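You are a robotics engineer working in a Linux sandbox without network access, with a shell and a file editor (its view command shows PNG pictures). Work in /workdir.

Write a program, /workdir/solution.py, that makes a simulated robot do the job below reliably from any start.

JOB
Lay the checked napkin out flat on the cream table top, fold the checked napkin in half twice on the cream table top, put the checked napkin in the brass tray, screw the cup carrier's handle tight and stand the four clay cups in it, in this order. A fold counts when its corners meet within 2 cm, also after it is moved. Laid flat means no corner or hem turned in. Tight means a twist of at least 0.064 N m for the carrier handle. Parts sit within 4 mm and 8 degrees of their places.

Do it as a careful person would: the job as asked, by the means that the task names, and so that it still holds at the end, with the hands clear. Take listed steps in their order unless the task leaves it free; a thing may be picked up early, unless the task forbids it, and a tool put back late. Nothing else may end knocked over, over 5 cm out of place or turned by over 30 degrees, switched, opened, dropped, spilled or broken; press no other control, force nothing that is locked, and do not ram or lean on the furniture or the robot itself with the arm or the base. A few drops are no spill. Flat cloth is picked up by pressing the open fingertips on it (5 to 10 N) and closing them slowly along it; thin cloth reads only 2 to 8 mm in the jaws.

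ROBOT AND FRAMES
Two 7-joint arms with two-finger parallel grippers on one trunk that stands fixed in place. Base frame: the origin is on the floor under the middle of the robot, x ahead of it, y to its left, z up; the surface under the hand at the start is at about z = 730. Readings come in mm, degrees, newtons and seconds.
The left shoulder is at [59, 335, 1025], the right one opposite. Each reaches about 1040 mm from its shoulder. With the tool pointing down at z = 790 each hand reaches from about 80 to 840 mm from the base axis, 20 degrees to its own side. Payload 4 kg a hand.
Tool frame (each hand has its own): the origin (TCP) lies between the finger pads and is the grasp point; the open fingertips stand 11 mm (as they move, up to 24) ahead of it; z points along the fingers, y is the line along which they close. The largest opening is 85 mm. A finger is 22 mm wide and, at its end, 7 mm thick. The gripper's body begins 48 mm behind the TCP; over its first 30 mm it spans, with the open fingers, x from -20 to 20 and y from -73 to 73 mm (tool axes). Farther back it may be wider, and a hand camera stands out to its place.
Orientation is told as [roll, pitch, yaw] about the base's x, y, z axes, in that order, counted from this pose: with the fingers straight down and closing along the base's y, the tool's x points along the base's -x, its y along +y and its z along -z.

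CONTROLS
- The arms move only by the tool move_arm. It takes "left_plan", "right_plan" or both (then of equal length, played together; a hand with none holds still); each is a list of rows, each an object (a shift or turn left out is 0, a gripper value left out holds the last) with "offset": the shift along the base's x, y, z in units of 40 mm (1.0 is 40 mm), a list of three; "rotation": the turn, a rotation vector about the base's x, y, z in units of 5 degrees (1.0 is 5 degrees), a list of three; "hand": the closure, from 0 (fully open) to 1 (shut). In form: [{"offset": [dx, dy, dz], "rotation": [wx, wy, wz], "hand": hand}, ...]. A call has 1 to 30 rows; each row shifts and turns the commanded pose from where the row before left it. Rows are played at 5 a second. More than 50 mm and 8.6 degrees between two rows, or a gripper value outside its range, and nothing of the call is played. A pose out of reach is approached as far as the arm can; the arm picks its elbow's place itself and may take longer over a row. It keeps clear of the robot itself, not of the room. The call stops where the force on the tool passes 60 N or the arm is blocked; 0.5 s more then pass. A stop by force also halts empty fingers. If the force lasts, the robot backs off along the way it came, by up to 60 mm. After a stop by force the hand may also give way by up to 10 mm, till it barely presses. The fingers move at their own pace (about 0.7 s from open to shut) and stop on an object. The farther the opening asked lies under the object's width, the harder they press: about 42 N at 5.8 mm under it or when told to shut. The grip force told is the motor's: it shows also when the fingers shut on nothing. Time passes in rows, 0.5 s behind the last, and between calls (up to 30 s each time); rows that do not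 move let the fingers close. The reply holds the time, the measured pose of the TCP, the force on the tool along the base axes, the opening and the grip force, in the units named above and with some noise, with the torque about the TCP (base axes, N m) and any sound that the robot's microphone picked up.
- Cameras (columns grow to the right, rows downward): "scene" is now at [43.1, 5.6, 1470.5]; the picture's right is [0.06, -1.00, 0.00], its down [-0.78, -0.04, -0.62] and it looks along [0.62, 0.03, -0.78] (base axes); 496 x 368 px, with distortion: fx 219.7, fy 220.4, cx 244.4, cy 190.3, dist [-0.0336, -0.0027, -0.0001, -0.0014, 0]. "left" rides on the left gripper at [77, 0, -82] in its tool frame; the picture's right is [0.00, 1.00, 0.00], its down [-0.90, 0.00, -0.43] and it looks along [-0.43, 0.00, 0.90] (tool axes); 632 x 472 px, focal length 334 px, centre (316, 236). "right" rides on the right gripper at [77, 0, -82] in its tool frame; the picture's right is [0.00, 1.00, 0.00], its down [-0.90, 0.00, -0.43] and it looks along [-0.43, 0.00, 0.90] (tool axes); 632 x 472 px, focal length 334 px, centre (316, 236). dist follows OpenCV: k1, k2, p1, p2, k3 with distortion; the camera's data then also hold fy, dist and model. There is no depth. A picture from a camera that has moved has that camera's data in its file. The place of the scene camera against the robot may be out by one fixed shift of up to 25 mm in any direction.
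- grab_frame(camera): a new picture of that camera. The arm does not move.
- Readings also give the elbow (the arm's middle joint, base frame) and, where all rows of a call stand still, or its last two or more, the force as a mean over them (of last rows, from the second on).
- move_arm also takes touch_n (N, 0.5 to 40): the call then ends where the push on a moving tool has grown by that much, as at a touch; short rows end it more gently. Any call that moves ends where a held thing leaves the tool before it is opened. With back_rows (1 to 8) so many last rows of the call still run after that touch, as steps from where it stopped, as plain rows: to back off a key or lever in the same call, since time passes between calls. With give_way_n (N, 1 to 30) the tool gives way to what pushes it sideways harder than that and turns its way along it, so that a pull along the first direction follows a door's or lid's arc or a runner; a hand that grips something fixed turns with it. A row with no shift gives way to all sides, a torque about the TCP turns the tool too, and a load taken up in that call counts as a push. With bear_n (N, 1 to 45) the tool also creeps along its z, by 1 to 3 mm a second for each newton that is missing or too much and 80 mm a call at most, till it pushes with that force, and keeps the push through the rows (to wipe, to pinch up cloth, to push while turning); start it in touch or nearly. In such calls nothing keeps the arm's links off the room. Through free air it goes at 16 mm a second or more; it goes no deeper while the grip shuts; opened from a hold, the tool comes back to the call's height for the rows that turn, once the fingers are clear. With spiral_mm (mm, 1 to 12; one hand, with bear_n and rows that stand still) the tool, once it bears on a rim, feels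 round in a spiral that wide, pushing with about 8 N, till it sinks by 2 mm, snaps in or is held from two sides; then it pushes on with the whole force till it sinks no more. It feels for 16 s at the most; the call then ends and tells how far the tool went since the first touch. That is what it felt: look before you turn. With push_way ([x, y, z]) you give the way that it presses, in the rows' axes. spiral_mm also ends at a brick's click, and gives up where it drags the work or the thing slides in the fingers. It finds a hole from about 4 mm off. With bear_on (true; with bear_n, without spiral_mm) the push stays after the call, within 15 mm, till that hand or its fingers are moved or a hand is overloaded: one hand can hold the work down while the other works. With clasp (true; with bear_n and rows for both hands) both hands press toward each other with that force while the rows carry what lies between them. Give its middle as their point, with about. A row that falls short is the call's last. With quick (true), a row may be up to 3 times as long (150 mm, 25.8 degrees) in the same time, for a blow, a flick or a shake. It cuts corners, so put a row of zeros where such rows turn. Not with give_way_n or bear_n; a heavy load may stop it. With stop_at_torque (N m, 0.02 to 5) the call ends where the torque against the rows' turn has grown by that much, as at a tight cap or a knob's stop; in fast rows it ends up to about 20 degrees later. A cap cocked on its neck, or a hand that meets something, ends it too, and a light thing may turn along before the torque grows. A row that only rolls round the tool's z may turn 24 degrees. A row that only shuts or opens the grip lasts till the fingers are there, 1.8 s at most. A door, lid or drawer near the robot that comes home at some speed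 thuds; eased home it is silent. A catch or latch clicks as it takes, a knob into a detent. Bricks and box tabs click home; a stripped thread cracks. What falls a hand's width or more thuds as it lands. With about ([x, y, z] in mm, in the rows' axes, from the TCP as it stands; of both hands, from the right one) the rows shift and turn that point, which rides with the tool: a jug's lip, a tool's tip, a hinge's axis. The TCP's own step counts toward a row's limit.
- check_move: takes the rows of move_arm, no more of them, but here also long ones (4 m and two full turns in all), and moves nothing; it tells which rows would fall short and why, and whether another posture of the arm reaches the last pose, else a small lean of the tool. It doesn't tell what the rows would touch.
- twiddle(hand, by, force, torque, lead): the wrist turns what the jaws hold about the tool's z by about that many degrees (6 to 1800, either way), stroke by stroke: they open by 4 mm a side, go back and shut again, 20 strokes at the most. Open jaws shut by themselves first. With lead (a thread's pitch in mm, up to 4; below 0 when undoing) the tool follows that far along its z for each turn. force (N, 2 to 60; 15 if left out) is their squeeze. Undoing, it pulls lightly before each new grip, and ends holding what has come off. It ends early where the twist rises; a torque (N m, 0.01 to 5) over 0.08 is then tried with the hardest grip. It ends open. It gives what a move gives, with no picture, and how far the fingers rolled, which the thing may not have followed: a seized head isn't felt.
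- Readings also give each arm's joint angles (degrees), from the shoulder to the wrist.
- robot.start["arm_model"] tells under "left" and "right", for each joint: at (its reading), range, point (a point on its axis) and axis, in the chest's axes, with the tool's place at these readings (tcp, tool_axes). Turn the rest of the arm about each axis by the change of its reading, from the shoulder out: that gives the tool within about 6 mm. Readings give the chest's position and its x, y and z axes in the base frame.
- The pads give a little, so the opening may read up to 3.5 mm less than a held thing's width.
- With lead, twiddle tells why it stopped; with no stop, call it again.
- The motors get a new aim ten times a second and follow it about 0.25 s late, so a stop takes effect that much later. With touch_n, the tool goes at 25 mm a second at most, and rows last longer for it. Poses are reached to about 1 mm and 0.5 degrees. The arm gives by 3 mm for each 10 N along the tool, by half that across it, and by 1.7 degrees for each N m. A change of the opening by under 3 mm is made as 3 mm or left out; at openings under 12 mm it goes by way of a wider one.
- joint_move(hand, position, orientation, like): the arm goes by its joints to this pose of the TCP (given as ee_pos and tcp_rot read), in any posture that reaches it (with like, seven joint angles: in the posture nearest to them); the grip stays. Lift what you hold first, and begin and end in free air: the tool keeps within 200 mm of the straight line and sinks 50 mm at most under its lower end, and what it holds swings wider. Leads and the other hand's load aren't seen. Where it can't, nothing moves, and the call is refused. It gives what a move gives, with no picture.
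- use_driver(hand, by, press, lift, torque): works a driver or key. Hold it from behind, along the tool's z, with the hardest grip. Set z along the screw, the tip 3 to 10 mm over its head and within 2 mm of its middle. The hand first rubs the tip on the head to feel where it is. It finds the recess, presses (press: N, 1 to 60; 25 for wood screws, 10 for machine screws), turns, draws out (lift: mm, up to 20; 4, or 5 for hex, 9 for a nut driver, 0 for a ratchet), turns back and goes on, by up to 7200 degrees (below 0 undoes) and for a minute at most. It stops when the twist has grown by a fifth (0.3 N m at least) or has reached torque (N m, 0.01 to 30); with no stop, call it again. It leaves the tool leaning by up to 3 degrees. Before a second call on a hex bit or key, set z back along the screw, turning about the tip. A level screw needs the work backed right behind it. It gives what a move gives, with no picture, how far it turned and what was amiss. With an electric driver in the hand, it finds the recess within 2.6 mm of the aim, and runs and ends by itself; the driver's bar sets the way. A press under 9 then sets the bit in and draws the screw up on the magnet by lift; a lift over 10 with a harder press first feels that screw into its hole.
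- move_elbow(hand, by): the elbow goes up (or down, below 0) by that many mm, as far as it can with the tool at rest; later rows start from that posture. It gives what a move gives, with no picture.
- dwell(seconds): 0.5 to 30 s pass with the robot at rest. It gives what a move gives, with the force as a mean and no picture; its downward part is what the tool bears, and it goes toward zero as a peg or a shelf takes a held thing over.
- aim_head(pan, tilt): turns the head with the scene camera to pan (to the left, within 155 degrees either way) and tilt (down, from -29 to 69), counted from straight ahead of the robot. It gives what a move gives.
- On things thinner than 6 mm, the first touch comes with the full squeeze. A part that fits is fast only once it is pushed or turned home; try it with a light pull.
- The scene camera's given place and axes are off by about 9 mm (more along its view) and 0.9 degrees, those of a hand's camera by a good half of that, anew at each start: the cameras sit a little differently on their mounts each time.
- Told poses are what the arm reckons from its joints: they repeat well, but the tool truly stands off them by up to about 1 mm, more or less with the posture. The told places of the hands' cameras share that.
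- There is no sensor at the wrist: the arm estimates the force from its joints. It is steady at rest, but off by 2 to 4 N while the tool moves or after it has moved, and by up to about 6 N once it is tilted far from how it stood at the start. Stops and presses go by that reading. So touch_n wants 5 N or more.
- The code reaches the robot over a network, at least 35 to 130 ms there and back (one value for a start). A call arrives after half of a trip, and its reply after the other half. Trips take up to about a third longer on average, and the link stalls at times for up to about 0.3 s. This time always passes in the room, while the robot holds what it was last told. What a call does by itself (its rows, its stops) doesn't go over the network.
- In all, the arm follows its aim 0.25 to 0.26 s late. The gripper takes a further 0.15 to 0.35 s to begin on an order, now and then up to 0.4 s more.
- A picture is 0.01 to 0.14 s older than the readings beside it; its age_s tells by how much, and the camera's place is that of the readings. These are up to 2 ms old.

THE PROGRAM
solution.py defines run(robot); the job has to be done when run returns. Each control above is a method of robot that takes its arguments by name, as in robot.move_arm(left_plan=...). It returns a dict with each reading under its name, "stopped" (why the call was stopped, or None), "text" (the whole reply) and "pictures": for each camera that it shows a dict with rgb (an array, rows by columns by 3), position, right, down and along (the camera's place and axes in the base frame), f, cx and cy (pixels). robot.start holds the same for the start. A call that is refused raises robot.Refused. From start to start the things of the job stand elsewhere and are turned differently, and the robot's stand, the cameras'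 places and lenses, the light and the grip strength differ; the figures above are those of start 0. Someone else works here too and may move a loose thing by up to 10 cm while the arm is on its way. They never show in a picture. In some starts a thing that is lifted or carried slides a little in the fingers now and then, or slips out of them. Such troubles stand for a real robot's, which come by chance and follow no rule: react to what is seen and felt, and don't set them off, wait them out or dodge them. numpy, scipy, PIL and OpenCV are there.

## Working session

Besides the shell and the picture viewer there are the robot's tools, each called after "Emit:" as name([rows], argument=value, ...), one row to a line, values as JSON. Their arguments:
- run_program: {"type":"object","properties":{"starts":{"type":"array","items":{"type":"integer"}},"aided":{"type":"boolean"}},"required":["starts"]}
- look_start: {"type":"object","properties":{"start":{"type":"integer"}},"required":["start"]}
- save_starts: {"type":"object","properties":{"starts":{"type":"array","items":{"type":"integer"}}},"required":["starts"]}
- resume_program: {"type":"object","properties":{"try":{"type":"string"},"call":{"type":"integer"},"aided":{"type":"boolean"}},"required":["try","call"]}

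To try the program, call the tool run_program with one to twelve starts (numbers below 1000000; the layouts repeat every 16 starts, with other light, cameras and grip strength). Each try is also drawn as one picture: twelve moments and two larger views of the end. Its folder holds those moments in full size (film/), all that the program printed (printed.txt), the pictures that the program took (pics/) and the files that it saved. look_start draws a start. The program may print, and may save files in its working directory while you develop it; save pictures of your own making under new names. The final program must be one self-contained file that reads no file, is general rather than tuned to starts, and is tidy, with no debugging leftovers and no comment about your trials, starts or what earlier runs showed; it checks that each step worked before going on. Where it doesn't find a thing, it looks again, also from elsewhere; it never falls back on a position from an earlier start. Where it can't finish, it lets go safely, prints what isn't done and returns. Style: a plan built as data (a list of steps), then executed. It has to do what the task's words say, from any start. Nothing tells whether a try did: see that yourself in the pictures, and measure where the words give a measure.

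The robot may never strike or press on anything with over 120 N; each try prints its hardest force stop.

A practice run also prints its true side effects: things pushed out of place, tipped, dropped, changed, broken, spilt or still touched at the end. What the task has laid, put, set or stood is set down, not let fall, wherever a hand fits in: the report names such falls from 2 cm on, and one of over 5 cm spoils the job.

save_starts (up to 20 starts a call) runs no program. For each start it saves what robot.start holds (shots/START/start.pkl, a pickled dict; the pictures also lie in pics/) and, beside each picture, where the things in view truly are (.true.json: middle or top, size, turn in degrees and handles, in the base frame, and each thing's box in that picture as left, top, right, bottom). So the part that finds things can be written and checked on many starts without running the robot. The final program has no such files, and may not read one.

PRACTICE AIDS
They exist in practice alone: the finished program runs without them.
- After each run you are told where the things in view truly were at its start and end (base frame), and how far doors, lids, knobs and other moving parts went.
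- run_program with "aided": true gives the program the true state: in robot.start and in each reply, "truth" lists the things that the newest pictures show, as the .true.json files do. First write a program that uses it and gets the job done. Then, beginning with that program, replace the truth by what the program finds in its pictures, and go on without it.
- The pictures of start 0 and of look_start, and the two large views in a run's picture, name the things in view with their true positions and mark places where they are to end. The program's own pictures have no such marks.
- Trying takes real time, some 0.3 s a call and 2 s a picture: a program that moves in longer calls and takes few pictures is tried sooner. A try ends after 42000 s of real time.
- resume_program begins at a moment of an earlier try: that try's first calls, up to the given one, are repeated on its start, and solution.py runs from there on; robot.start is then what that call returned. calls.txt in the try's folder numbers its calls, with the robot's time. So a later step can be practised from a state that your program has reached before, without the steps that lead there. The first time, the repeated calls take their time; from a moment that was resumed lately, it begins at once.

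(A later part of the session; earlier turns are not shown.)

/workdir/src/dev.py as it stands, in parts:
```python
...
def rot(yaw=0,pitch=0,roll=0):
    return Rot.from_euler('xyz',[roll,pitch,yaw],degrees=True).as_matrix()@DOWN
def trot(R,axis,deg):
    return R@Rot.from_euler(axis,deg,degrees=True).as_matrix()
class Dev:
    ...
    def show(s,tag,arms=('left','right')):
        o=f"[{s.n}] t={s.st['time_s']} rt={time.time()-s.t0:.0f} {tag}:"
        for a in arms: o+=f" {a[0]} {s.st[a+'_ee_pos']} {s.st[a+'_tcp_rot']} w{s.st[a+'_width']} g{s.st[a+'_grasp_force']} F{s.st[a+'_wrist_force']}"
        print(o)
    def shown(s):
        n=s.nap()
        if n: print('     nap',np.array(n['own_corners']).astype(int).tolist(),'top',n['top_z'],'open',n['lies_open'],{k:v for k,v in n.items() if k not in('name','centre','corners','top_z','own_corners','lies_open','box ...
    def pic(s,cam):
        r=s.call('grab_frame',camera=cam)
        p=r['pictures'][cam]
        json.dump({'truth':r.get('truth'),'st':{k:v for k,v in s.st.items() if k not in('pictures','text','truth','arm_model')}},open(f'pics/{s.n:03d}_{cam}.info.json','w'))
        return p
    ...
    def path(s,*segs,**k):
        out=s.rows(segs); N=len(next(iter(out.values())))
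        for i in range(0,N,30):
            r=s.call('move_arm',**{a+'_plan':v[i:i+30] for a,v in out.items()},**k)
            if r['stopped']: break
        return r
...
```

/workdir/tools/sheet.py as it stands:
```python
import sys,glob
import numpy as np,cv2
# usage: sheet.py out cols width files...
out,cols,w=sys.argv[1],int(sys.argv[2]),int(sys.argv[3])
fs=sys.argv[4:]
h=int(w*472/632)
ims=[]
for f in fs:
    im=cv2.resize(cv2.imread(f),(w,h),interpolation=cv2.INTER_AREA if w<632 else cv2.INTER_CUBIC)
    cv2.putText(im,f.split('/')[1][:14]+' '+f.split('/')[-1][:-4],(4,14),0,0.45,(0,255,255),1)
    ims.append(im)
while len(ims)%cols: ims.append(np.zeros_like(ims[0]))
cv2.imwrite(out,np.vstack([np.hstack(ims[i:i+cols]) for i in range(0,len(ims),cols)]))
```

Emit:
run_program(starts=[3,19,35,51,67,83], aided=true)

```text
start 3: the program ran to its end; ended at 17 s after 10 calls; force stops 0; side effects: tea napkin is still touched; picture: runs/004_start3/film.png
truly, at the start (base frame, mm): checked napkin middle [605.0, -3.0, 746.0], its own corners [[613.0, 113.0, 732.0], [589.0, 2.0, 730.0], [608.0, -122.0, 731.0], [643.0, 27.0, 730.0]], 17% lying open; cream table top top [670.0, 10.0, 730.0], turned -90.0 degrees; tea tray top [634.0, -299.0, 734.0], turned -104.0 degrees; cup carrier middle [458.0, 289.0, 753.0], turned -83.0 degrees; clay tea cup middle [569.0, 437.0, 762.0], turned 108.0 degrees; clay tea cup middle [604.0, 310.0, 762.0], turned 124.0 degrees; clay tea cup middle [685.0, 416.0, 762.0], turned -91.0 degrees; clay tea cup middle [702.0, 338.0, 762.0], turned -90.0 degrees; carrier handle middle [686.0, 210.0, 793.0], turned -114.0 degrees; brass tray middle [634.0, -299.0, 741.0], turned -104.0 degrees; carrier leaflet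 middle [862.0, 238.0, 863.0], turned -93.0 degrees
truly, at the end (base frame, mm): checked napkin middle [501.0, -19.0, 987.0], its own corners [[484.0, 16.0, 808.0], [495.0, -6.0, 825.0], [492.0, -64.0, 1018.0], [516.0, -61.0, 1031.0]], 10% lying open; cream table top top [670.0, 10.0, 730.0], turned -90.0 degrees; tea tray top [634.0, -299.0, 734.0], turned -104.0 degrees; cup carrier middle [458.0, 289.0, 753.0], turned -83.0 degrees; clay tea cup middle [569.0, 437.0, 762.0], turned 108.0 degrees; clay tea cup middle [604.0, 310.0, 762.0], turned 124.0 degrees; clay tea cup middle [685.0, 416.0, 762.0], turned -91.0 degrees; clay tea cup middle [702.0, 338.0, 762.0], turned -90.0 degrees; carrier handle middle [686.0, 210.0, 793.0], turned -114.0 degrees
variant 0 [[613.0, 113.0, 732.0], [589.0, 2.0, 730.0], [608.0, -122.0, 731.0], [643.0, 27.0, 730.0]]
  stopped: stopped in row 4 (right hand): the force on the tool changed by as much as was asked; the commanded pose now lies on the row's line, as far along as the tool got
[2] t=4.1 rt=52 touch: r [606.9, -94.9, 754.0] [0.0, 0.2, 26.0] w40.0 g0.2 F[-0.4, 0.4, 1.6]
[4] t=11.2 rt=246 closed: r [607.1, -93.8, 756.0] [0.1, -0.2, 26.3] w7.3 g6.5 F[-1.3, 0.5, 6.5]
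     nap [[613, 112, 732], [589, 2, 730], [601, -106, 730], [653, 22, 730]] top 773.0 open 0.17 {}
[6] t=13.2 rt=288 lift: r [605.9, -94.4, 809.3] [0.1, -0.2, 26.3] w6.4 g4.5 F[0.1, 1.1, 0.3]
     nap [[613, 112, 732], [589, 2, 730], [596, -119, 731], [658, 13, 730]] top 806.0 open 0.17 {}
[8] t=16.6 rt=355 lift: r [499.8, -20.1, 1179.9] [0.1, -0.2, 26.3] w6.4 g4.2 F[0.3, 0.6, -0.4]
     nap [[481, 12, 808], [493, -2, 826], [501, -61, 1015], [526, -61, 1031]] top 1172.0 open 0.1 {}

start 19: the program ran to its end; ended at 13 s after 10 calls; force stops 0; side effects: tea napkin is still touched; picture: runs/004_start19/film.png
truly, at the start (base frame, mm): checked napkin middle [605.0, -3.0, 746.0], its own corners [[613.0, 113.0, 732.0], [589.0, 2.0, 730.0], [608.0, -122.0, 731.0], [643.0, 27.0, 730.0]], 17% lying open; cream table top top [670.0, 10.0, 730.0], turned -90.0 degrees; tea tray top [634.0, -299.0, 734.0], turned -104.0 degrees; cup carrier middle [458.0, 289.0, 753.0], turned -83.0 degrees; clay tea cup middle [569.0, 437.0, 762.0], turned 108.0 degrees; clay tea cup middle [604.0, 310.0, 762.0], turned 124.0 degrees; clay tea cup middle [685.0, 416.0, 762.0], turned -91.0 degrees; clay tea cup middle [702.0, 338.0, 762.0], turned -90.0 degrees; carrier handle middle [686.0, 210.0, 793.0], turned -114.0 degrees; brass tray middle [634.0, -299.0, 741.0], turned -104.0 degrees; carrier leaflet middle [862.0, 238.0, 863.0], turned -93.0 degrees
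truly, at the end (base frame, mm): checked napkin middle [512.0, -10.0, 1001.0], its own corners [[477.0, 30.0, 815.0], [510.0, -57.0, 859.0], [483.0, -34.0, 1148.0], [470.0, 16.0, 1046.0]], 6% lying open; cream table top top [670.0, 10.0, 730.0], turned -90.0 degrees; tea tray top [634.0, -299.0, 734.0], turned -104.0 degrees; cup carrier middle [458.0, 289.0, 753.0], turned -83.0 degrees; clay tea cup middle [569.0, 437.0, 762.0], turned 108.0 degrees; clay tea cup middle [604.0, 310.0, 762.0], turned 124.0 degrees; clay tea cup middle [685.0, 416.0, 762.0], turned -91.0 degrees; clay tea cup middle [702.0, 338.0, 762.0], turned -90.0 degrees; carrier handle middle [686.0, 210.0, 793.0], turned -114.0 degrees
variant 1 [[613.0, 113.0, 732.0], [589.0, 2.0, 730.0], [608.0, -122.0, 731.0], [643.0, 27.0, 730.0]]
  stopped: stopped in row 4 (right hand): the force on the tool changed by as much as was asked; the commanded pose now lies on the row's line, as far along as the tool got
[2] t=4.7 rt=56 touch: r [616.8, -94.1, 756.0] [-0.1, -0.2, 26.1] w30.5 g0.3 F[-1.7, -0.6, 2.1]
[4] t=7.3 rt=142 closed: r [618.1, -93.5, 756.2] [0.0, -0.5, 25.9] w2.4 g30.7 F[-0.6, -1.3, 7.1]
     nap [[613, 112, 732], [589, 2, 730], [604, -111, 731], [655, 23, 730]] top 773.0 open 0.17 {}
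[6] t=9.3 rt=205 lift: r [616.6, -94.2, 810.0] [0.3, 0.0, 25.9] w2.4 g30.7 F[-1.7, 0.2, 0.7]
     nap [[613, 112, 732], [590, 2, 730], [601, -110, 777], [661, 10, 731]] top 807.0 open 0.17 {}
[8] t=12.9 rt=292 lift: r [499.0, -20.1, 1180.6] [0.1, 0.1, 25.8] w2.4 g30.8 F[0.7, -1.3, 0.0]
     nap [[469, 28, 816], [505, -56, 858], [483, -34, 1148], [464, 14, 1047]] top 1177.0 open 0.06 {}

start 35: the program ran to its end; ended at 14 s after 10 calls; force stops 0; side effects: tea napkin is still touched; picture: runs/004_start35/film.png
truly, at the start (base frame, mm): checked napkin middle [605.0, -3.0, 746.0], its own corners [[613.0, 113.0, 732.0], [589.0, 2.0, 730.0], [608.0, -122.0, 731.0], [643.0, 27.0, 730.0]], 17% lying open; cream table top top [670.0, 10.0, 730.0], turned -90.0 degrees; tea tray top [634.0, -299.0, 734.0], turned -104.0 degrees; cup carrier middle [458.0, 289.0, 753.0], turned -83.0 degrees; clay tea cup middle [569.0, 437.0, 762.0], turned 108.0 degrees; clay tea cup middle [604.0, 310.0, 762.0], turned 124.0 degrees; clay tea cup middle [685.0, 416.0, 762.0], turned -91.0 degrees; clay tea cup middle [702.0, 338.0, 762.0], turned -90.0 degrees; carrier handle middle [686.0, 210.0, 793.0], turned -114.0 degrees; brass tray middle [634.0, -299.0, 741.0], turned -104.0 degrees; carrier leaflet middle [862.0, 238.0, 863.0], turned -93.0 degrees
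truly, at the end (base frame, mm): checked napkin middle [502.0, -2.0, 1008.0], its own corners [[510.0, 39.0, 824.0], [498.0, -65.0, 869.0], [495.0, -35.0, 1168.0], [511.0, -45.0, 1043.0]], 9% lying open; cream table top top [670.0, 10.0, 730.0], turned -90.0 degrees; tea tray top [634.0, -299.0, 734.0], turned -104.0 degrees; cup carrier middle [458.0, 289.0, 753.0], turned -83.0 degrees; clay tea cup middle [569.0, 437.0, 762.0], turned 108.0 degrees; clay tea cup middle [604.0, 310.0, 762.0], turned 124.0 degrees; clay tea cup middle [685.0, 416.0, 762.0], turned -91.0 degrees; clay tea cup middle [702.0, 338.0, 762.0], turned -90.0 degrees; carrier handle middle [686.0, 210.0, 793.0], turned -114.0 degrees
variant 2 [[613.0, 113.0, 732.0], [589.0, 2.0, 730.0], [608.0, -122.0, 731.0], [643.0, 27.0, 730.0]]
  stopped: stopped in row 4 (right hand): the force on the tool changed by as much as was asked; the commanded pose now lies on the row's line, as far along as the tool got
[2] t=5.1 rt=50 touch: r [613.9, -105.7, 755.0] [0.2, -0.1, -108.0] w30.1 g0.1 F[0.0, -0.3, 2.2]
[4] t=8.8 rt=148 closed: r [615.1, -105.5, 755.0] [0.3, 0.1, -108.2] w1.9 g28.1 F[1.7, -1.1, 6.5]
     nap [[613, 112, 732], [589, 2, 730], [610, -120, 743], [649, 24, 731]] top 775.0 open 0.16 {}
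[6] t=10.0 rt=184 lift: r [613.0, -105.6, 809.7] [-0.2, -0.1, -108.2] w1.9 g28.0 F[0.4, -0.4, -0.1]
     nap [[613, 112, 732], [589, 2, 730], [608, -120, 798], [661, 8, 730]] top 811.0 open 0.16 {}
[8] t=13.6 rt=266 lift: r [500.1, -20.2, 1180.1] [-0.1, -0.1, -108.2] w1.9 g27.7 F[0.4, -1.5, -1.4]
     nap [[505, 43, 823], [494, -68, 869], [495, -35, 1168], [509, -40, 1042]] top 1178.0 open 0.09 {}

start 51: the program ran to its end; ended at 13 s after 10 calls; force stops 0; side effects: tea napkin is still touched; picture: runs/004_start51/film.png
truly, at the start (base frame, mm): checked napkin middle [605.0, -3.0, 746.0], its own corners [[613.0, 113.0, 732.0], [589.0, 2.0, 730.0], [608.0, -122.0, 731.0], [643.0, 27.0, 730.0]], 17% lying open; cream table top top [670.0, 10.0, 730.0], turned -90.0 degrees; tea tray top [634.0, -299.0, 734.0], turned -104.0 degrees; cup carrier middle [458.0, 289.0, 753.0], turned -83.0 degrees; clay tea cup middle [569.0, 437.0, 762.0], turned 108.0 degrees; clay tea cup middle [604.0, 310.0, 762.0], turned 124.0 degrees; clay tea cup middle [685.0, 416.0, 762.0], turned -91.0 degrees; clay tea cup middle [702.0, 338.0, 762.0], turned -90.0 degrees; carrier handle middle [686.0, 210.0, 793.0], turned -114.0 degrees; brass tray middle [634.0, -299.0, 741.0], turned -104.0 degrees; carrier leaflet middle [862.0, 238.0, 863.0], turned -93.0 degrees
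truly, at the end (base frame, mm): checked napkin middle [491.0, -7.0, 912.0], its own corners [[528.0, 18.0, 731.0], [487.0, -75.0, 857.0], [493.0, -12.0, 1152.0], [487.0, -74.0, 832.0]], 10% lying open; tea tray top [634.0, -299.0, 734.0], turned -104.0 degrees; cup carrier middle [458.0, 289.0, 753.0], turned -83.0 degrees; clay tea cup middle [569.0, 437.0, 762.0], turned 108.0 degrees; clay tea cup middle [604.0, 310.0, 762.0], turned 124.0 degrees; clay tea cup middle [685.0, 416.0, 762.0], turned -91.0 degrees; clay tea cup middle [702.0, 338.0, 762.0], turned -90.0 degrees; carrier handle middle [686.0, 210.0, 793.0], turned -114.0 degrees
variant 3 [[613.0, 113.0, 732.0], [589.0, 2.0, 730.0], [608.0, -122.0, 731.0], [643.0, 27.0, 730.0]]
  stopped: stopped in row 3 (right hand): the force on the tool changed by as much as was asked; the commanded pose now lies on the row's line, as far along as the tool got
[2] t=3.5 rt=17 touch: r [609.7, -116.9, 758.6] [14.9, 0.0, -18.0] w34.8 g0.0 F[1.8, -1.0, 0.4]
[4] t=7.3 rt=127 closed: r [610.7, -115.0, 755.1] [15.2, 0.0, -18.2] w1.2 g33.9 F[0.1, -1.1, 4.9]
     nap [[613, 112, 732], [589, 2, 730], [613, -109, 730], [645, 26, 730]] top 776.0 open 0.17 {}
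[6] t=8.6 rt=206 lift: r [610.3, -114.7, 812.8] [15.1, 0.0, -18.2] w1.2 g33.6 F[0.7, 2.4, 1.1]
     nap [[613, 112, 732], [589, 2, 730], [606, -106, 785], [661, 19, 731]] top 791.0 open 0.18 {}
[8] t=12.5 rt=342 lift: r [499.2, -20.6, 1180.1] [15.2, 0.1, -18.1] w1.2 g33.5 F[0.1, 1.3, 0.3]
     nap [[529, 18, 731], [486, -87, 861], [493, -11, 1152], [496, -92, 834]] top 1158.0 open 0.09 {}

start 67: the program ran to its end; ended at 14 s after 10 calls; force stops 0; side effects: tea napkin is still touched; picture: runs/004_start67/film.png
truly, at the start (base frame, mm): checked napkin middle [605.0, -3.0, 746.0], its own corners [[613.0, 113.0, 732.0], [589.0, 2.0, 730.0], [608.0, -122.0, 731.0], [643.0, 27.0, 730.0]], 17% lying open; cream table top top [670.0, 10.0, 730.0], turned -90.0 degrees; tea tray top [634.0, -299.0, 734.0], turned -104.0 degrees; cup carrier middle [458.0, 289.0, 753.0], turned -83.0 degrees; clay tea cup middle [569.0, 437.0, 762.0], turned 108.0 degrees; clay tea cup middle [604.0, 310.0, 762.0], turned 124.0 degrees; clay tea cup middle [685.0, 416.0, 762.0], turned -91.0 degrees; clay tea cup middle [702.0, 338.0, 762.0], turned -90.0 degrees; carrier handle middle [686.0, 210.0, 793.0], turned -114.0 degrees; brass tray middle [634.0, -299.0, 741.0], turned -104.0 degrees
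truly, at the end (base frame, mm): checked napkin middle [504.0, 8.0, 1010.0], its own corners [[502.0, 38.0, 818.0], [479.0, -45.0, 883.0], [496.0, -33.0, 1157.0], [522.0, -64.0, 1047.0]], 9% lying open; cream table top top [670.0, 10.0, 730.0], turned -90.0 degrees; tea tray top [634.0, -299.0, 734.0], turned -104.0 degrees; cup carrier middle [458.0, 289.0, 753.0], turned -83.0 degrees; clay tea cup middle [569.0, 437.0, 762.0], turned 108.0 degrees; clay tea cup middle [604.0, 310.0, 762.0], turned 124.0 degrees; clay tea cup middle [685.0, 416.0, 762.0], turned -91.0 degrees; clay tea cup middle [702.0, 338.0, 762.0], turned -90.0 degrees; carrier handle middle [686.0, 210.0, 793.0], turned -114.0 degrees
variant 4 [[613.0, 113.0, 732.0], [589.0, 2.0, 730.0], [608.0, -122.0, 731.0], [643.0, 27.0, 730.0]]
  stopped: stopped in row 4 (right hand): the force on the tool changed by as much as was asked; the commanded pose now lies on the row's line, as far along as the tool got
[2] t=5.4 rt=24 touch: r [613.0, -108.2, 751.1] [-0.1, 0.0, -107.9] w50.4 g0.4 F[-0.6, 0.3, 1.7]
[4] t=8.6 rt=98 closed: r [611.7, -106.7, 754.1] [0.1, 0.3, -107.7] w2.3 g27.8 F[-1.1, 2.0, 6.2]
     nap [[613, 112, 732], [589, 2, 730], [607, -120, 730], [650, 26, 730]] top 775.0 open 0.16 {}
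[6] t=9.9 rt=134 lift: r [612.3, -108.6, 809.9] [0.0, 0.2, -107.7] w2.3 g28.1 F[1.1, 0.6, -0.3]
     nap [[613, 112, 732], [589, 2, 730], [608, -122, 786], [663, 13, 731]] top 811.0 open 0.16 {}
[8] t=13.5 rt=228 lift: r [500.2, -19.7, 1180.1] [0.0, 0.2, -107.7] w2.3 g27.6 F[0.5, -0.4, -0.6]
     nap [[496, 49, 818], [472, -47, 884], [496, -33, 1156], [518, -66, 1047]] top 1179.0 open 0.09 {}

start 83: the program ran to its end; ended at 13 s after 10 calls; force stops 0; side effects: tea napkin is still touched; picture: runs/004_start83/film.png
truly, at the start (base frame, mm): checked napkin middle [605.0, -3.0, 746.0], its own corners [[613.0, 113.0, 732.0], [589.0, 2.0, 730.0], [608.0, -122.0, 731.0], [643.0, 27.0, 730.0]], 17% lying open; cream table top top [670.0, 10.0, 730.0], turned -90.0 degrees; tea tray top [634.0, -299.0, 734.0], turned -104.0 degrees; cup carrier middle [458.0, 289.0, 753.0], turned -83.0 degrees; clay tea cup middle [569.0, 437.0, 762.0], turned 108.0 degrees; clay tea cup middle [604.0, 310.0, 762.0], turned 124.0 degrees; clay tea cup middle [685.0, 416.0, 762.0], turned -91.0 degrees; clay tea cup middle [702.0, 338.0, 762.0], turned -90.0 degrees; carrier handle middle [686.0, 210.0, 793.0], turned -114.0 degrees; carrier leaflet middle [862.0, 238.0, 863.0], turned -93.0 degrees; brass tray middle [634.0, -299.0, 741.0], turned -104.0 degrees
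truly, at the end (base frame, mm): checked napkin middle [515.0, -11.0, 1017.0], its own corners [[493.0, 53.0, 834.0], [488.0, -75.0, 883.0], [492.0, -27.0, 1148.0], [555.0, -59.0, 1049.0]], 8% lying open; cream table top top [670.0, 10.0, 730.0], turned -90.0 degrees; tea tray top [634.0, -299.0, 734.0], turned -104.0 degrees; cup carrier middle [458.0, 289.0, 753.0], turned -83.0 degrees; clay tea cup middle [569.0, 437.0, 762.0], turned 108.0 degrees; clay tea cup middle [604.0, 310.0, 762.0], turned 124.0 degrees; clay tea cup middle [685.0, 416.0, 762.0], turned -91.0 degrees; clay tea cup middle [702.0, 338.0, 762.0], turned -90.0 degrees; carrier handle middle [686.0, 210.0, 793.0], turned -114.0 degrees
variant 5 [[613.0, 113.0, 732.0], [589.0, 2.0, 730.0], [608.0, -122.0, 731.0], [643.0, 27.0, 730.0]]
  stopped: stopped in row 4 (right hand): the force on the tool changed by as much as was asked; the commanded pose now lies on the row's line, as far along as the tool got
[2] t=4.1 rt=54 touch: r [603.6, -90.7, 752.7] [0.0, 0.1, 25.8] w50.4 g0.2 F[-0.5, 0.7, 1.0]
[4] t=7.3 rt=159 closed: r [604.2, -88.8, 755.8] [0.1, -0.2, 26.0] w2.4 g29.2 F[0.8, 2.0, 6.7]
     nap [[613, 111, 732], [590, 2, 730], [598, -100, 730], [659, 17, 731]] top 773.0 open 0.17 {}
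[6] t=8.7 rt=204 lift: r [603.3, -90.6, 811.6] [0.1, -0.1, 26.0] w2.4 g28.6 F[0.3, 1.2, 1.4]
     nap [[612, 110, 732], [590, 2, 730], [596, -99, 780], [665, 0, 731]] top 815.0 open 0.17 {}
[8] t=12.3 rt=290 lift: r [499.6, -19.5, 1179.1] [0.1, -0.1, 26.0] w2.4 g28.6 F[0.8, -0.5, 0.0]
     nap [[503, 50, 833], [487, -79, 885], [492, -27, 1148], [551, -59, 1050]] top 1183.0 open 0.08 {}
```

```bash
cd /workdir; which gcc cc g++ clang tcc rustc go; python3 -c "import mujoco" ; python3 -c "import numba"; python3 -c "import torch"; python3 -c "import sklearn"; python3 -c "import matplotlib"; ls runs/004_start51/pics/*.png runs/004_start51/film; python3 tools/sheet.py viz/a.png 4 470 runs/004_start51/pics/0{04,06,08,10}_right.png  runs/004_start35/pics/0{04,06,08,10}_right.png runs/004_start51/pics/011_scene.png runs/004_start35/pics/011_scene.png runs/004_start51/film/11*.png runs/004_start35/film/11*
```

```text
runs/004_start51/pics/000_left.png
runs/004_start51/pics/000_right.png
runs/004_start51/pics/000_scene.png
runs/004_start51/pics/003_right.png
runs/004_start51/pics/006_right.png
runs/004_start51/pics/008_right.png
runs/004_start51/pics/011_right.png
runs/004_start51/pics/012_scene.png

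runs/004_start51/film:
00_0s.png
01_0s.png
02_7s.png
03_7s.png
04_7s.png
05_12s.png
06_12s.png
07_13s.png
08_13s.png
09_13s.png
10_13s.png
11_13s.pngwhich: no gcc in (/usr/local/sbin:/usr/local/bin:/usr/sbin:/usr/bin:/sbin:/bin)
which: no cc in (/usr/local/sbin:/usr/local/bin:/usr/sbin:/usr/bin:/sbin:/bin)
which: no g++ in (/usr/local/sbin:/usr/local/bin:/usr/sbin:/usr/bin:/sbin:/bin)
which: no clang in (/usr/local/sbin:/usr/local/bin:/usr/sbin:/usr/bin:/sbin:/bin)
which: no tcc in (/usr/local/sbin:/usr/local/bin:/usr/sbin:/usr/bin:/sbin:/bin)
which: no rustc in (/usr/local/sbin:/usr/local/bin:/usr/sbin:/usr/bin:/sbin:/bin)
which: no go in (/usr/local/sbin:/usr/local/bin:/usr/sbin:/usr/bin:/sbin:/bin)
Traceback (most recent call last):
  File "<string>", line 1, in <module>
    import numba
ModuleNotFoundError: No module named 'numba'
Traceback (most recent call last):
  File "<string>", line 1, in <module>
    import torch
ModuleNotFoundError: No module named 'torch'
Traceback (most recent call last):
  File "<string>", line 1, in <module>
    import sklearn
ModuleNotFoundError: No module named 'sklearn'
Traceback (most recent call last):
  File "<string>", line 1, in <module>
    import matplotlib
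ModuleNotFoundError: No module named 'matplotlib'
[ WARN:0@0.010] global loadsave.cpp:275 findDecoder imread_('runs/004_start51/pics/004_right.png'): can't open/read file: check file path/integrity
Traceback (most recent call last):
  File "/workdir/tools/sheet.py", line 9, in <module>
    im=cv2.resize(cv2.imread(f),(w,h),interpolation=cv2.INTER_AREA if w<632 else cv2.INTER_CUBIC)
cv2.error: OpenCV(4.12.0) /io/opencv/modules/imgproc/src/resize.cpp:4208: error: (-215:Assertion failed) !ssize.empty() in function 'resize'
```

View /workdir/viz/a.png

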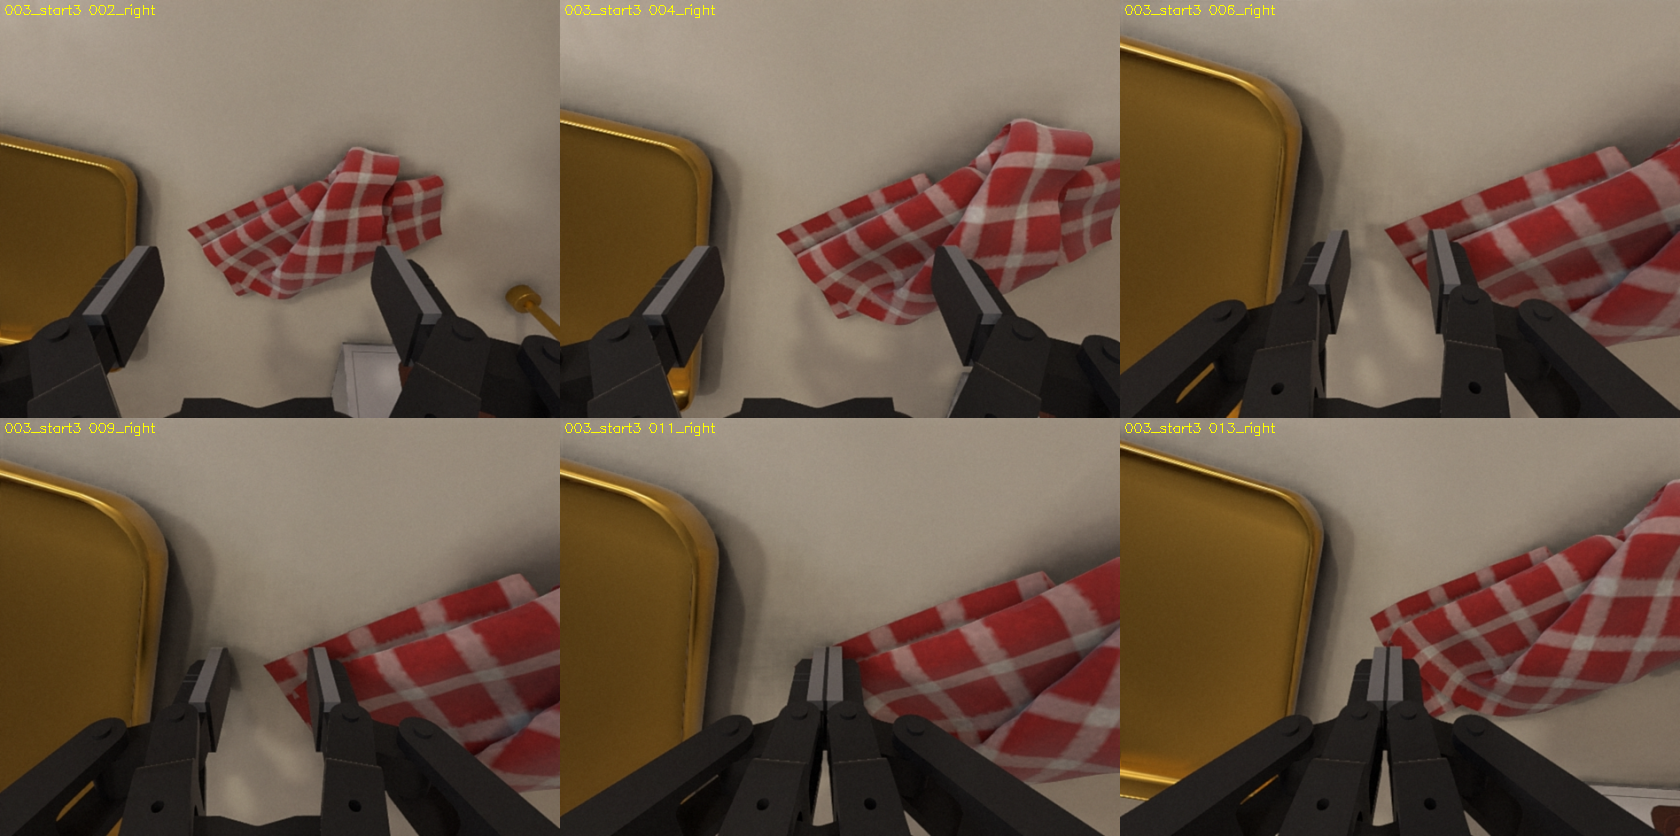

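```bash
cd /workdir; python3 tools/sheet.py viz/a.png 4 470 $(ls runs/004_start51/pics/*_right.png | tail -4) $(ls runs/004_start35/pics/*_right.png | tail -4)  $(ls runs/004_start51/pics/*_scene.png | tail -1) $(ls runs/004_start35/pics/*_scene.png | tail -1) runs/004_start51/film/11*.png runs/004_start35/film/11*
```

```text
(no output)
```

View /workdir/viz/a.png

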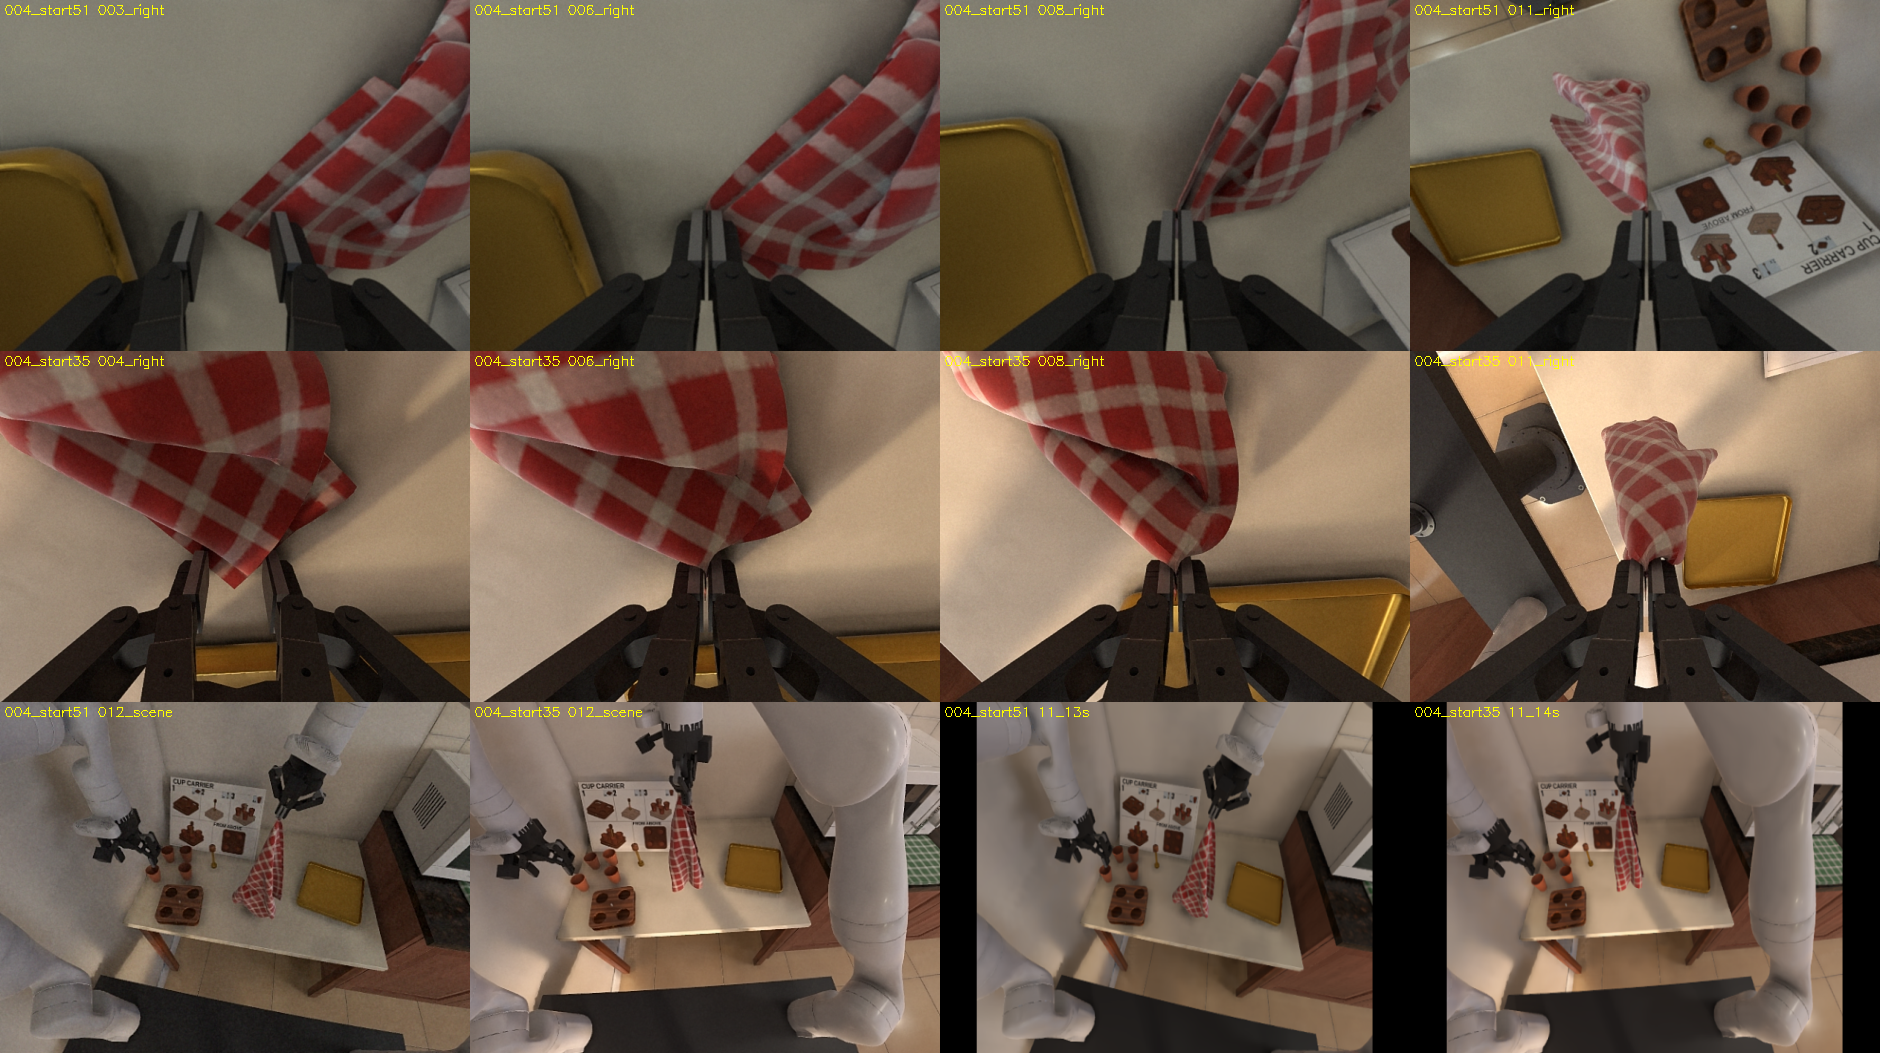

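```bash
cd /workdir
cat > solution.py <<'EOF'
import sys; sys.path.insert(0,'/workdir/src')
from dev import *
def lean(azim,tilt):
    return trot(rot(azim),'y',-tilt)
def run(robot):
    d=Dev(robot)
    print(lean(0,30)[:,2])
    d.path({'right':([490,-40,1215],rot(0),None),'left':([400,150,1000],lean(-55,40),0),'step':25})
    for k in range(6):
        if k: d.path({'right':(None,rot(-60*k),None),'turn':8})
        d.show('view'); d.pic('left'); d.shown(); d.pic('right'); d.shown()
EOF
(sleep 45; top -b -n 1 | head -15 > /tmp/top.txt) > /dev/null 2>&1 &
```

```text
(no output)
```

Emit:
resume_program(try="004_start51", call=10, aided=true)

```text
start 51: the program ran to its end; ended at 27 s after 18 calls; force stops 0; side effects: tea napkin is still touched; picture: runs/005_start51/film.png
truly, at the start (base frame, mm): checked napkin middle [605.0, -3.0, 746.0], its own corners [[613.0, 113.0, 732.0], [589.0, 2.0, 730.0], [608.0, -122.0, 731.0], [643.0, 27.0, 730.0]], 17% lying open; cream table top top [670.0, 10.0, 730.0], turned -90.0 degrees; tea tray top [634.0, -299.0, 734.0], turned -104.0 degrees; cup carrier middle [458.0, 289.0, 753.0], turned -83.0 degrees; clay tea cup middle [569.0, 437.0, 762.0], turned 108.0 degrees; clay tea cup middle [604.0, 310.0, 762.0], turned 124.0 degrees; clay tea cup middle [685.0, 416.0, 762.0], turned -91.0 degrees; clay tea cup middle [702.0, 338.0, 762.0], turned -90.0 degrees; carrier handle middle [686.0, 210.0, 793.0], turned -114.0 degrees; brass tray middle [634.0, -299.0, 741.0], turned -104.0 degrees; carrier leaflet middle [862.0, 238.0, 863.0], turned -93.0 degrees
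truly, at the end (base frame, mm): checked napkin middle [496.0, -46.0, 934.0], its own corners [[487.0, -55.0, 731.0], [538.0, -72.0, 879.0], [497.0, -53.0, 1192.0], [445.0, -82.0, 861.0]], 9% lying open; cream table top top [670.0, 10.0, 730.0], turned -90.0 degrees; tea tray top [634.0, -299.0, 734.0], turned -104.0 degrees; cup carrier middle [458.0, 289.0, 753.0], turned -83.0 degrees; clay tea cup middle [569.0, 437.0, 762.0], turned 108.0 degrees; clay tea cup middle [604.0, 310.0, 762.0], turned 124.0 degrees; clay tea cup middle [685.0, 416.0, 762.0], turned -91.0 degrees; clay tea cup middle [702.0, 338.0, 762.0], turned -90.0 degrees; carrier handle middle [686.0, 210.0, 793.0], turned -114.0 degrees
[ 0.5        0.        -0.8660254]
  stopped: stopped in row 9 (left hand): the arm was blocked (upper arm on something outside); the commanded pose is now the measured one
[1] t=15.3 rt=34 view: l [401.0, 171.7, 1001.4] [-1.1, -34.2, -48.0] w85.2 g0.0 F[-1.7, -4.3, 0.6] r [492.8, -38.4, 1208.9] [1.7, -0.3, -2.4] w1.2 g33.7 F[1.2, 0.3, -0.8]
     nap [[472, -53, 731], [531, -41, 882], [483, -38, 1180], [485, -91, 858]] top 1186.0 open 0.09 {}
     nap [[472, -53, 731], [532, -40, 882], [483, -37, 1180], [485, -88, 857]] top 1186.0 open 0.09 {}
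[4] t=17.9 rt=58 view: l [400.9, 171.7, 1001.4] [-1.2, -34.2, -47.9] w85.2 g0.1 F[-1.7, -4.2, 0.6] r [492.1, -38.3, 1208.8] [0.6, 0.2, -59.9] w1.2 g33.8 F[1.2, -0.4, 0.4]
     nap [[477, -22, 731], [468, -78, 877], [486, -27, 1183], [449, 10, 859]] top 1186.0 open 0.09 {}
     nap [[479, -21, 731], [462, -75, 877], [486, -27, 1182], [457, 16, 859]] top 1186.0 open 0.09 {}
[7] t=19.2 rt=68 view: l [400.9, 171.7, 1001.4] [-1.2, -34.2, -47.9] w85.2 g0.0 F[-1.6, -4.3, 0.6] r [492.3, -38.8, 1210.9] [0.8, 0.4, -67.3] w1.2 g33.4 F[0.9, 1.0, -0.6]
     nap [[484, -18, 731], [466, -77, 878], [488, -26, 1184], [458, 15, 860]] top 1188.0 open 0.09 {}
     nap [[484, -18, 731], [469, -79, 878], [488, -26, 1184], [453, 11, 860]] top 1188.0 open 0.09 {}
[10] t=22.7 rt=96 view: l [400.9, 171.7, 1001.4] [-1.2, -34.2, -47.9] w85.2 g0.0 F[-1.6, -4.2, 0.5] r [492.1, -39.2, 1212.6] [-0.2, 1.2, -157.7] w0.9 g33.8 F[1.7, 0.6, 0.3]
     nap [[509, -44, 731], [512, 10, 878], [505, -34, 1188], [546, -76, 861]] top 1189.0 open 0.09 {}
     nap [[508, -45, 731], [516, 9, 878], [505, -34, 1189], [541, -81, 861]] top 1189.0 open 0.09 {}
[13] t=24.9 rt=109 view: l [401.0, 171.8, 1001.4] [-1.2, -34.2, -47.9] w85.2 g0.1 F[-1.6, -4.2, 0.5] r [492.6, -39.8, 1213.9] [-1.1, 0.7, 153.8] w0.3 g34.0 F[0.9, 0.7, -0.7]
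     nap [[503, -51, 731], [527, -2, 879], [504, -45, 1191], [530, -95, 862]] top 1191.0 open 0.09 {}
     nap [[503, -51, 731], [527, -3, 879], [504, -45, 1191], [531, -95, 862]] top 1191.0 open 0.08 {}
[16] t=27.1 rt=121 view: l [400.9, 171.8, 1001.4] [-1.2, -34.2, -47.9] w85.2 g0.2 F[-1.6, -4.1, 0.5] r [491.8, -40.6, 1215.4] [-1.4, 0.0, 110.7] w0.0 g27.2 F[1.5, -0.5, -0.1]
     nap [[488, -56, 731], [541, -65, 879], [497, -53, 1192], [451, -89, 861]] top 1192.0 open 0.09 {}
     nap [[487, -55, 731], [539, -70, 879], [497, -53, 1192], [447, -84, 861]] top 1192.0 open 0.09 {}
```

```bash
cd /workdir; cat /tmp/top.txt; cat runs/005_start51/calls.txt | head -14 | tail -6; python3 -c "
import json,glob
f=sorted(glob.glob('runs/005_start51/pics/*.info.json'))[0]
s=json.load(open(f))['st']
print({k:v for k,v in s.items() if 'elbow' in k or 'joint' in k})
"; python3 tools/sheet.py viz/a.png 4 470 $(ls runs/005_start51/pics/*_left.png | tail -6) $(ls runs/005_start51/pics/*_right.png | tail -5) runs/005_start51/film/11*
```

```text
top - 00:12:49 up 26 min,  0 users,  load average: 0.00, 0.00, 0.00
Tasks: 78 total, 1 running, 77 sleep, 0 d-sleep, 0 stopped, 0 zombie
%Cpu(s):  2.4 us,  0.0 sy,  0.0 ni, 97.6 id,  0.0 wa,  0.0 hi,  0.0 si,  0.0 st 
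MiB Mem :   3984.7 total,   3867.4 free,    214.9 used,     49.6 buff/cache     
MiB Swap:      0.0 total,      0.0 free,      0.0 used.   3769.8 avail Mem 

  PID USER      PR  NI    VIRT    RES    SHR S  %CPU  %MEM     TIME+ COMMAND
    1 root      10 -10   64764  12764   9968 S   0.0   0.3   0:04.15 process_a+
    2 root      20   0       0      0      0 S   0.0   0.0   0:00.00 kthreadd
    3 root      20   0       0      0      0 S   0.0   0.0   0:00.00 pool_work+
    4 root       0 -20       0      0      0 I   0.0   0.0   0:00.00 kworker/R+
    5 root       0 -20       0      0      0 I   0.0   0.0   0:00.00 kworker/R+
    6 root       0 -20       0      0      0 I   0.0   0.0   0:00.00 kworker/R+
    7 root       0 -20       0      0      0 I   0.0   0.0   0:00.00 kworker/R+
    8 root       0 -20       0      0      0 I   0.0   0.0   0:00.00 kworker/R+
9 12.6 s grab_frame
10 12.7 s grab_frame
11 15.3 s move_arm
12 15.4 s grab_frame
13 15.5 s grab_frame
14 17.9 s move_arm
{'left_joint angles': [86.1, -15.3, 68.3, 131.3, -10.7, 26.1, -138.1], 'left_elbow': [62.0, 435.9, 1432.1], 'right_joint angles': [26.3, 35.9, -25.6, 27.5, 15.6, 117.0, 137.7], 'right_elbow': [282.0, -227.1, 1366.9], "left joints allow a turn about the tool's z of": [360.0, -60.0], "right joints allow a turn about the tool's z of": [320.0, -40.0]}
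```

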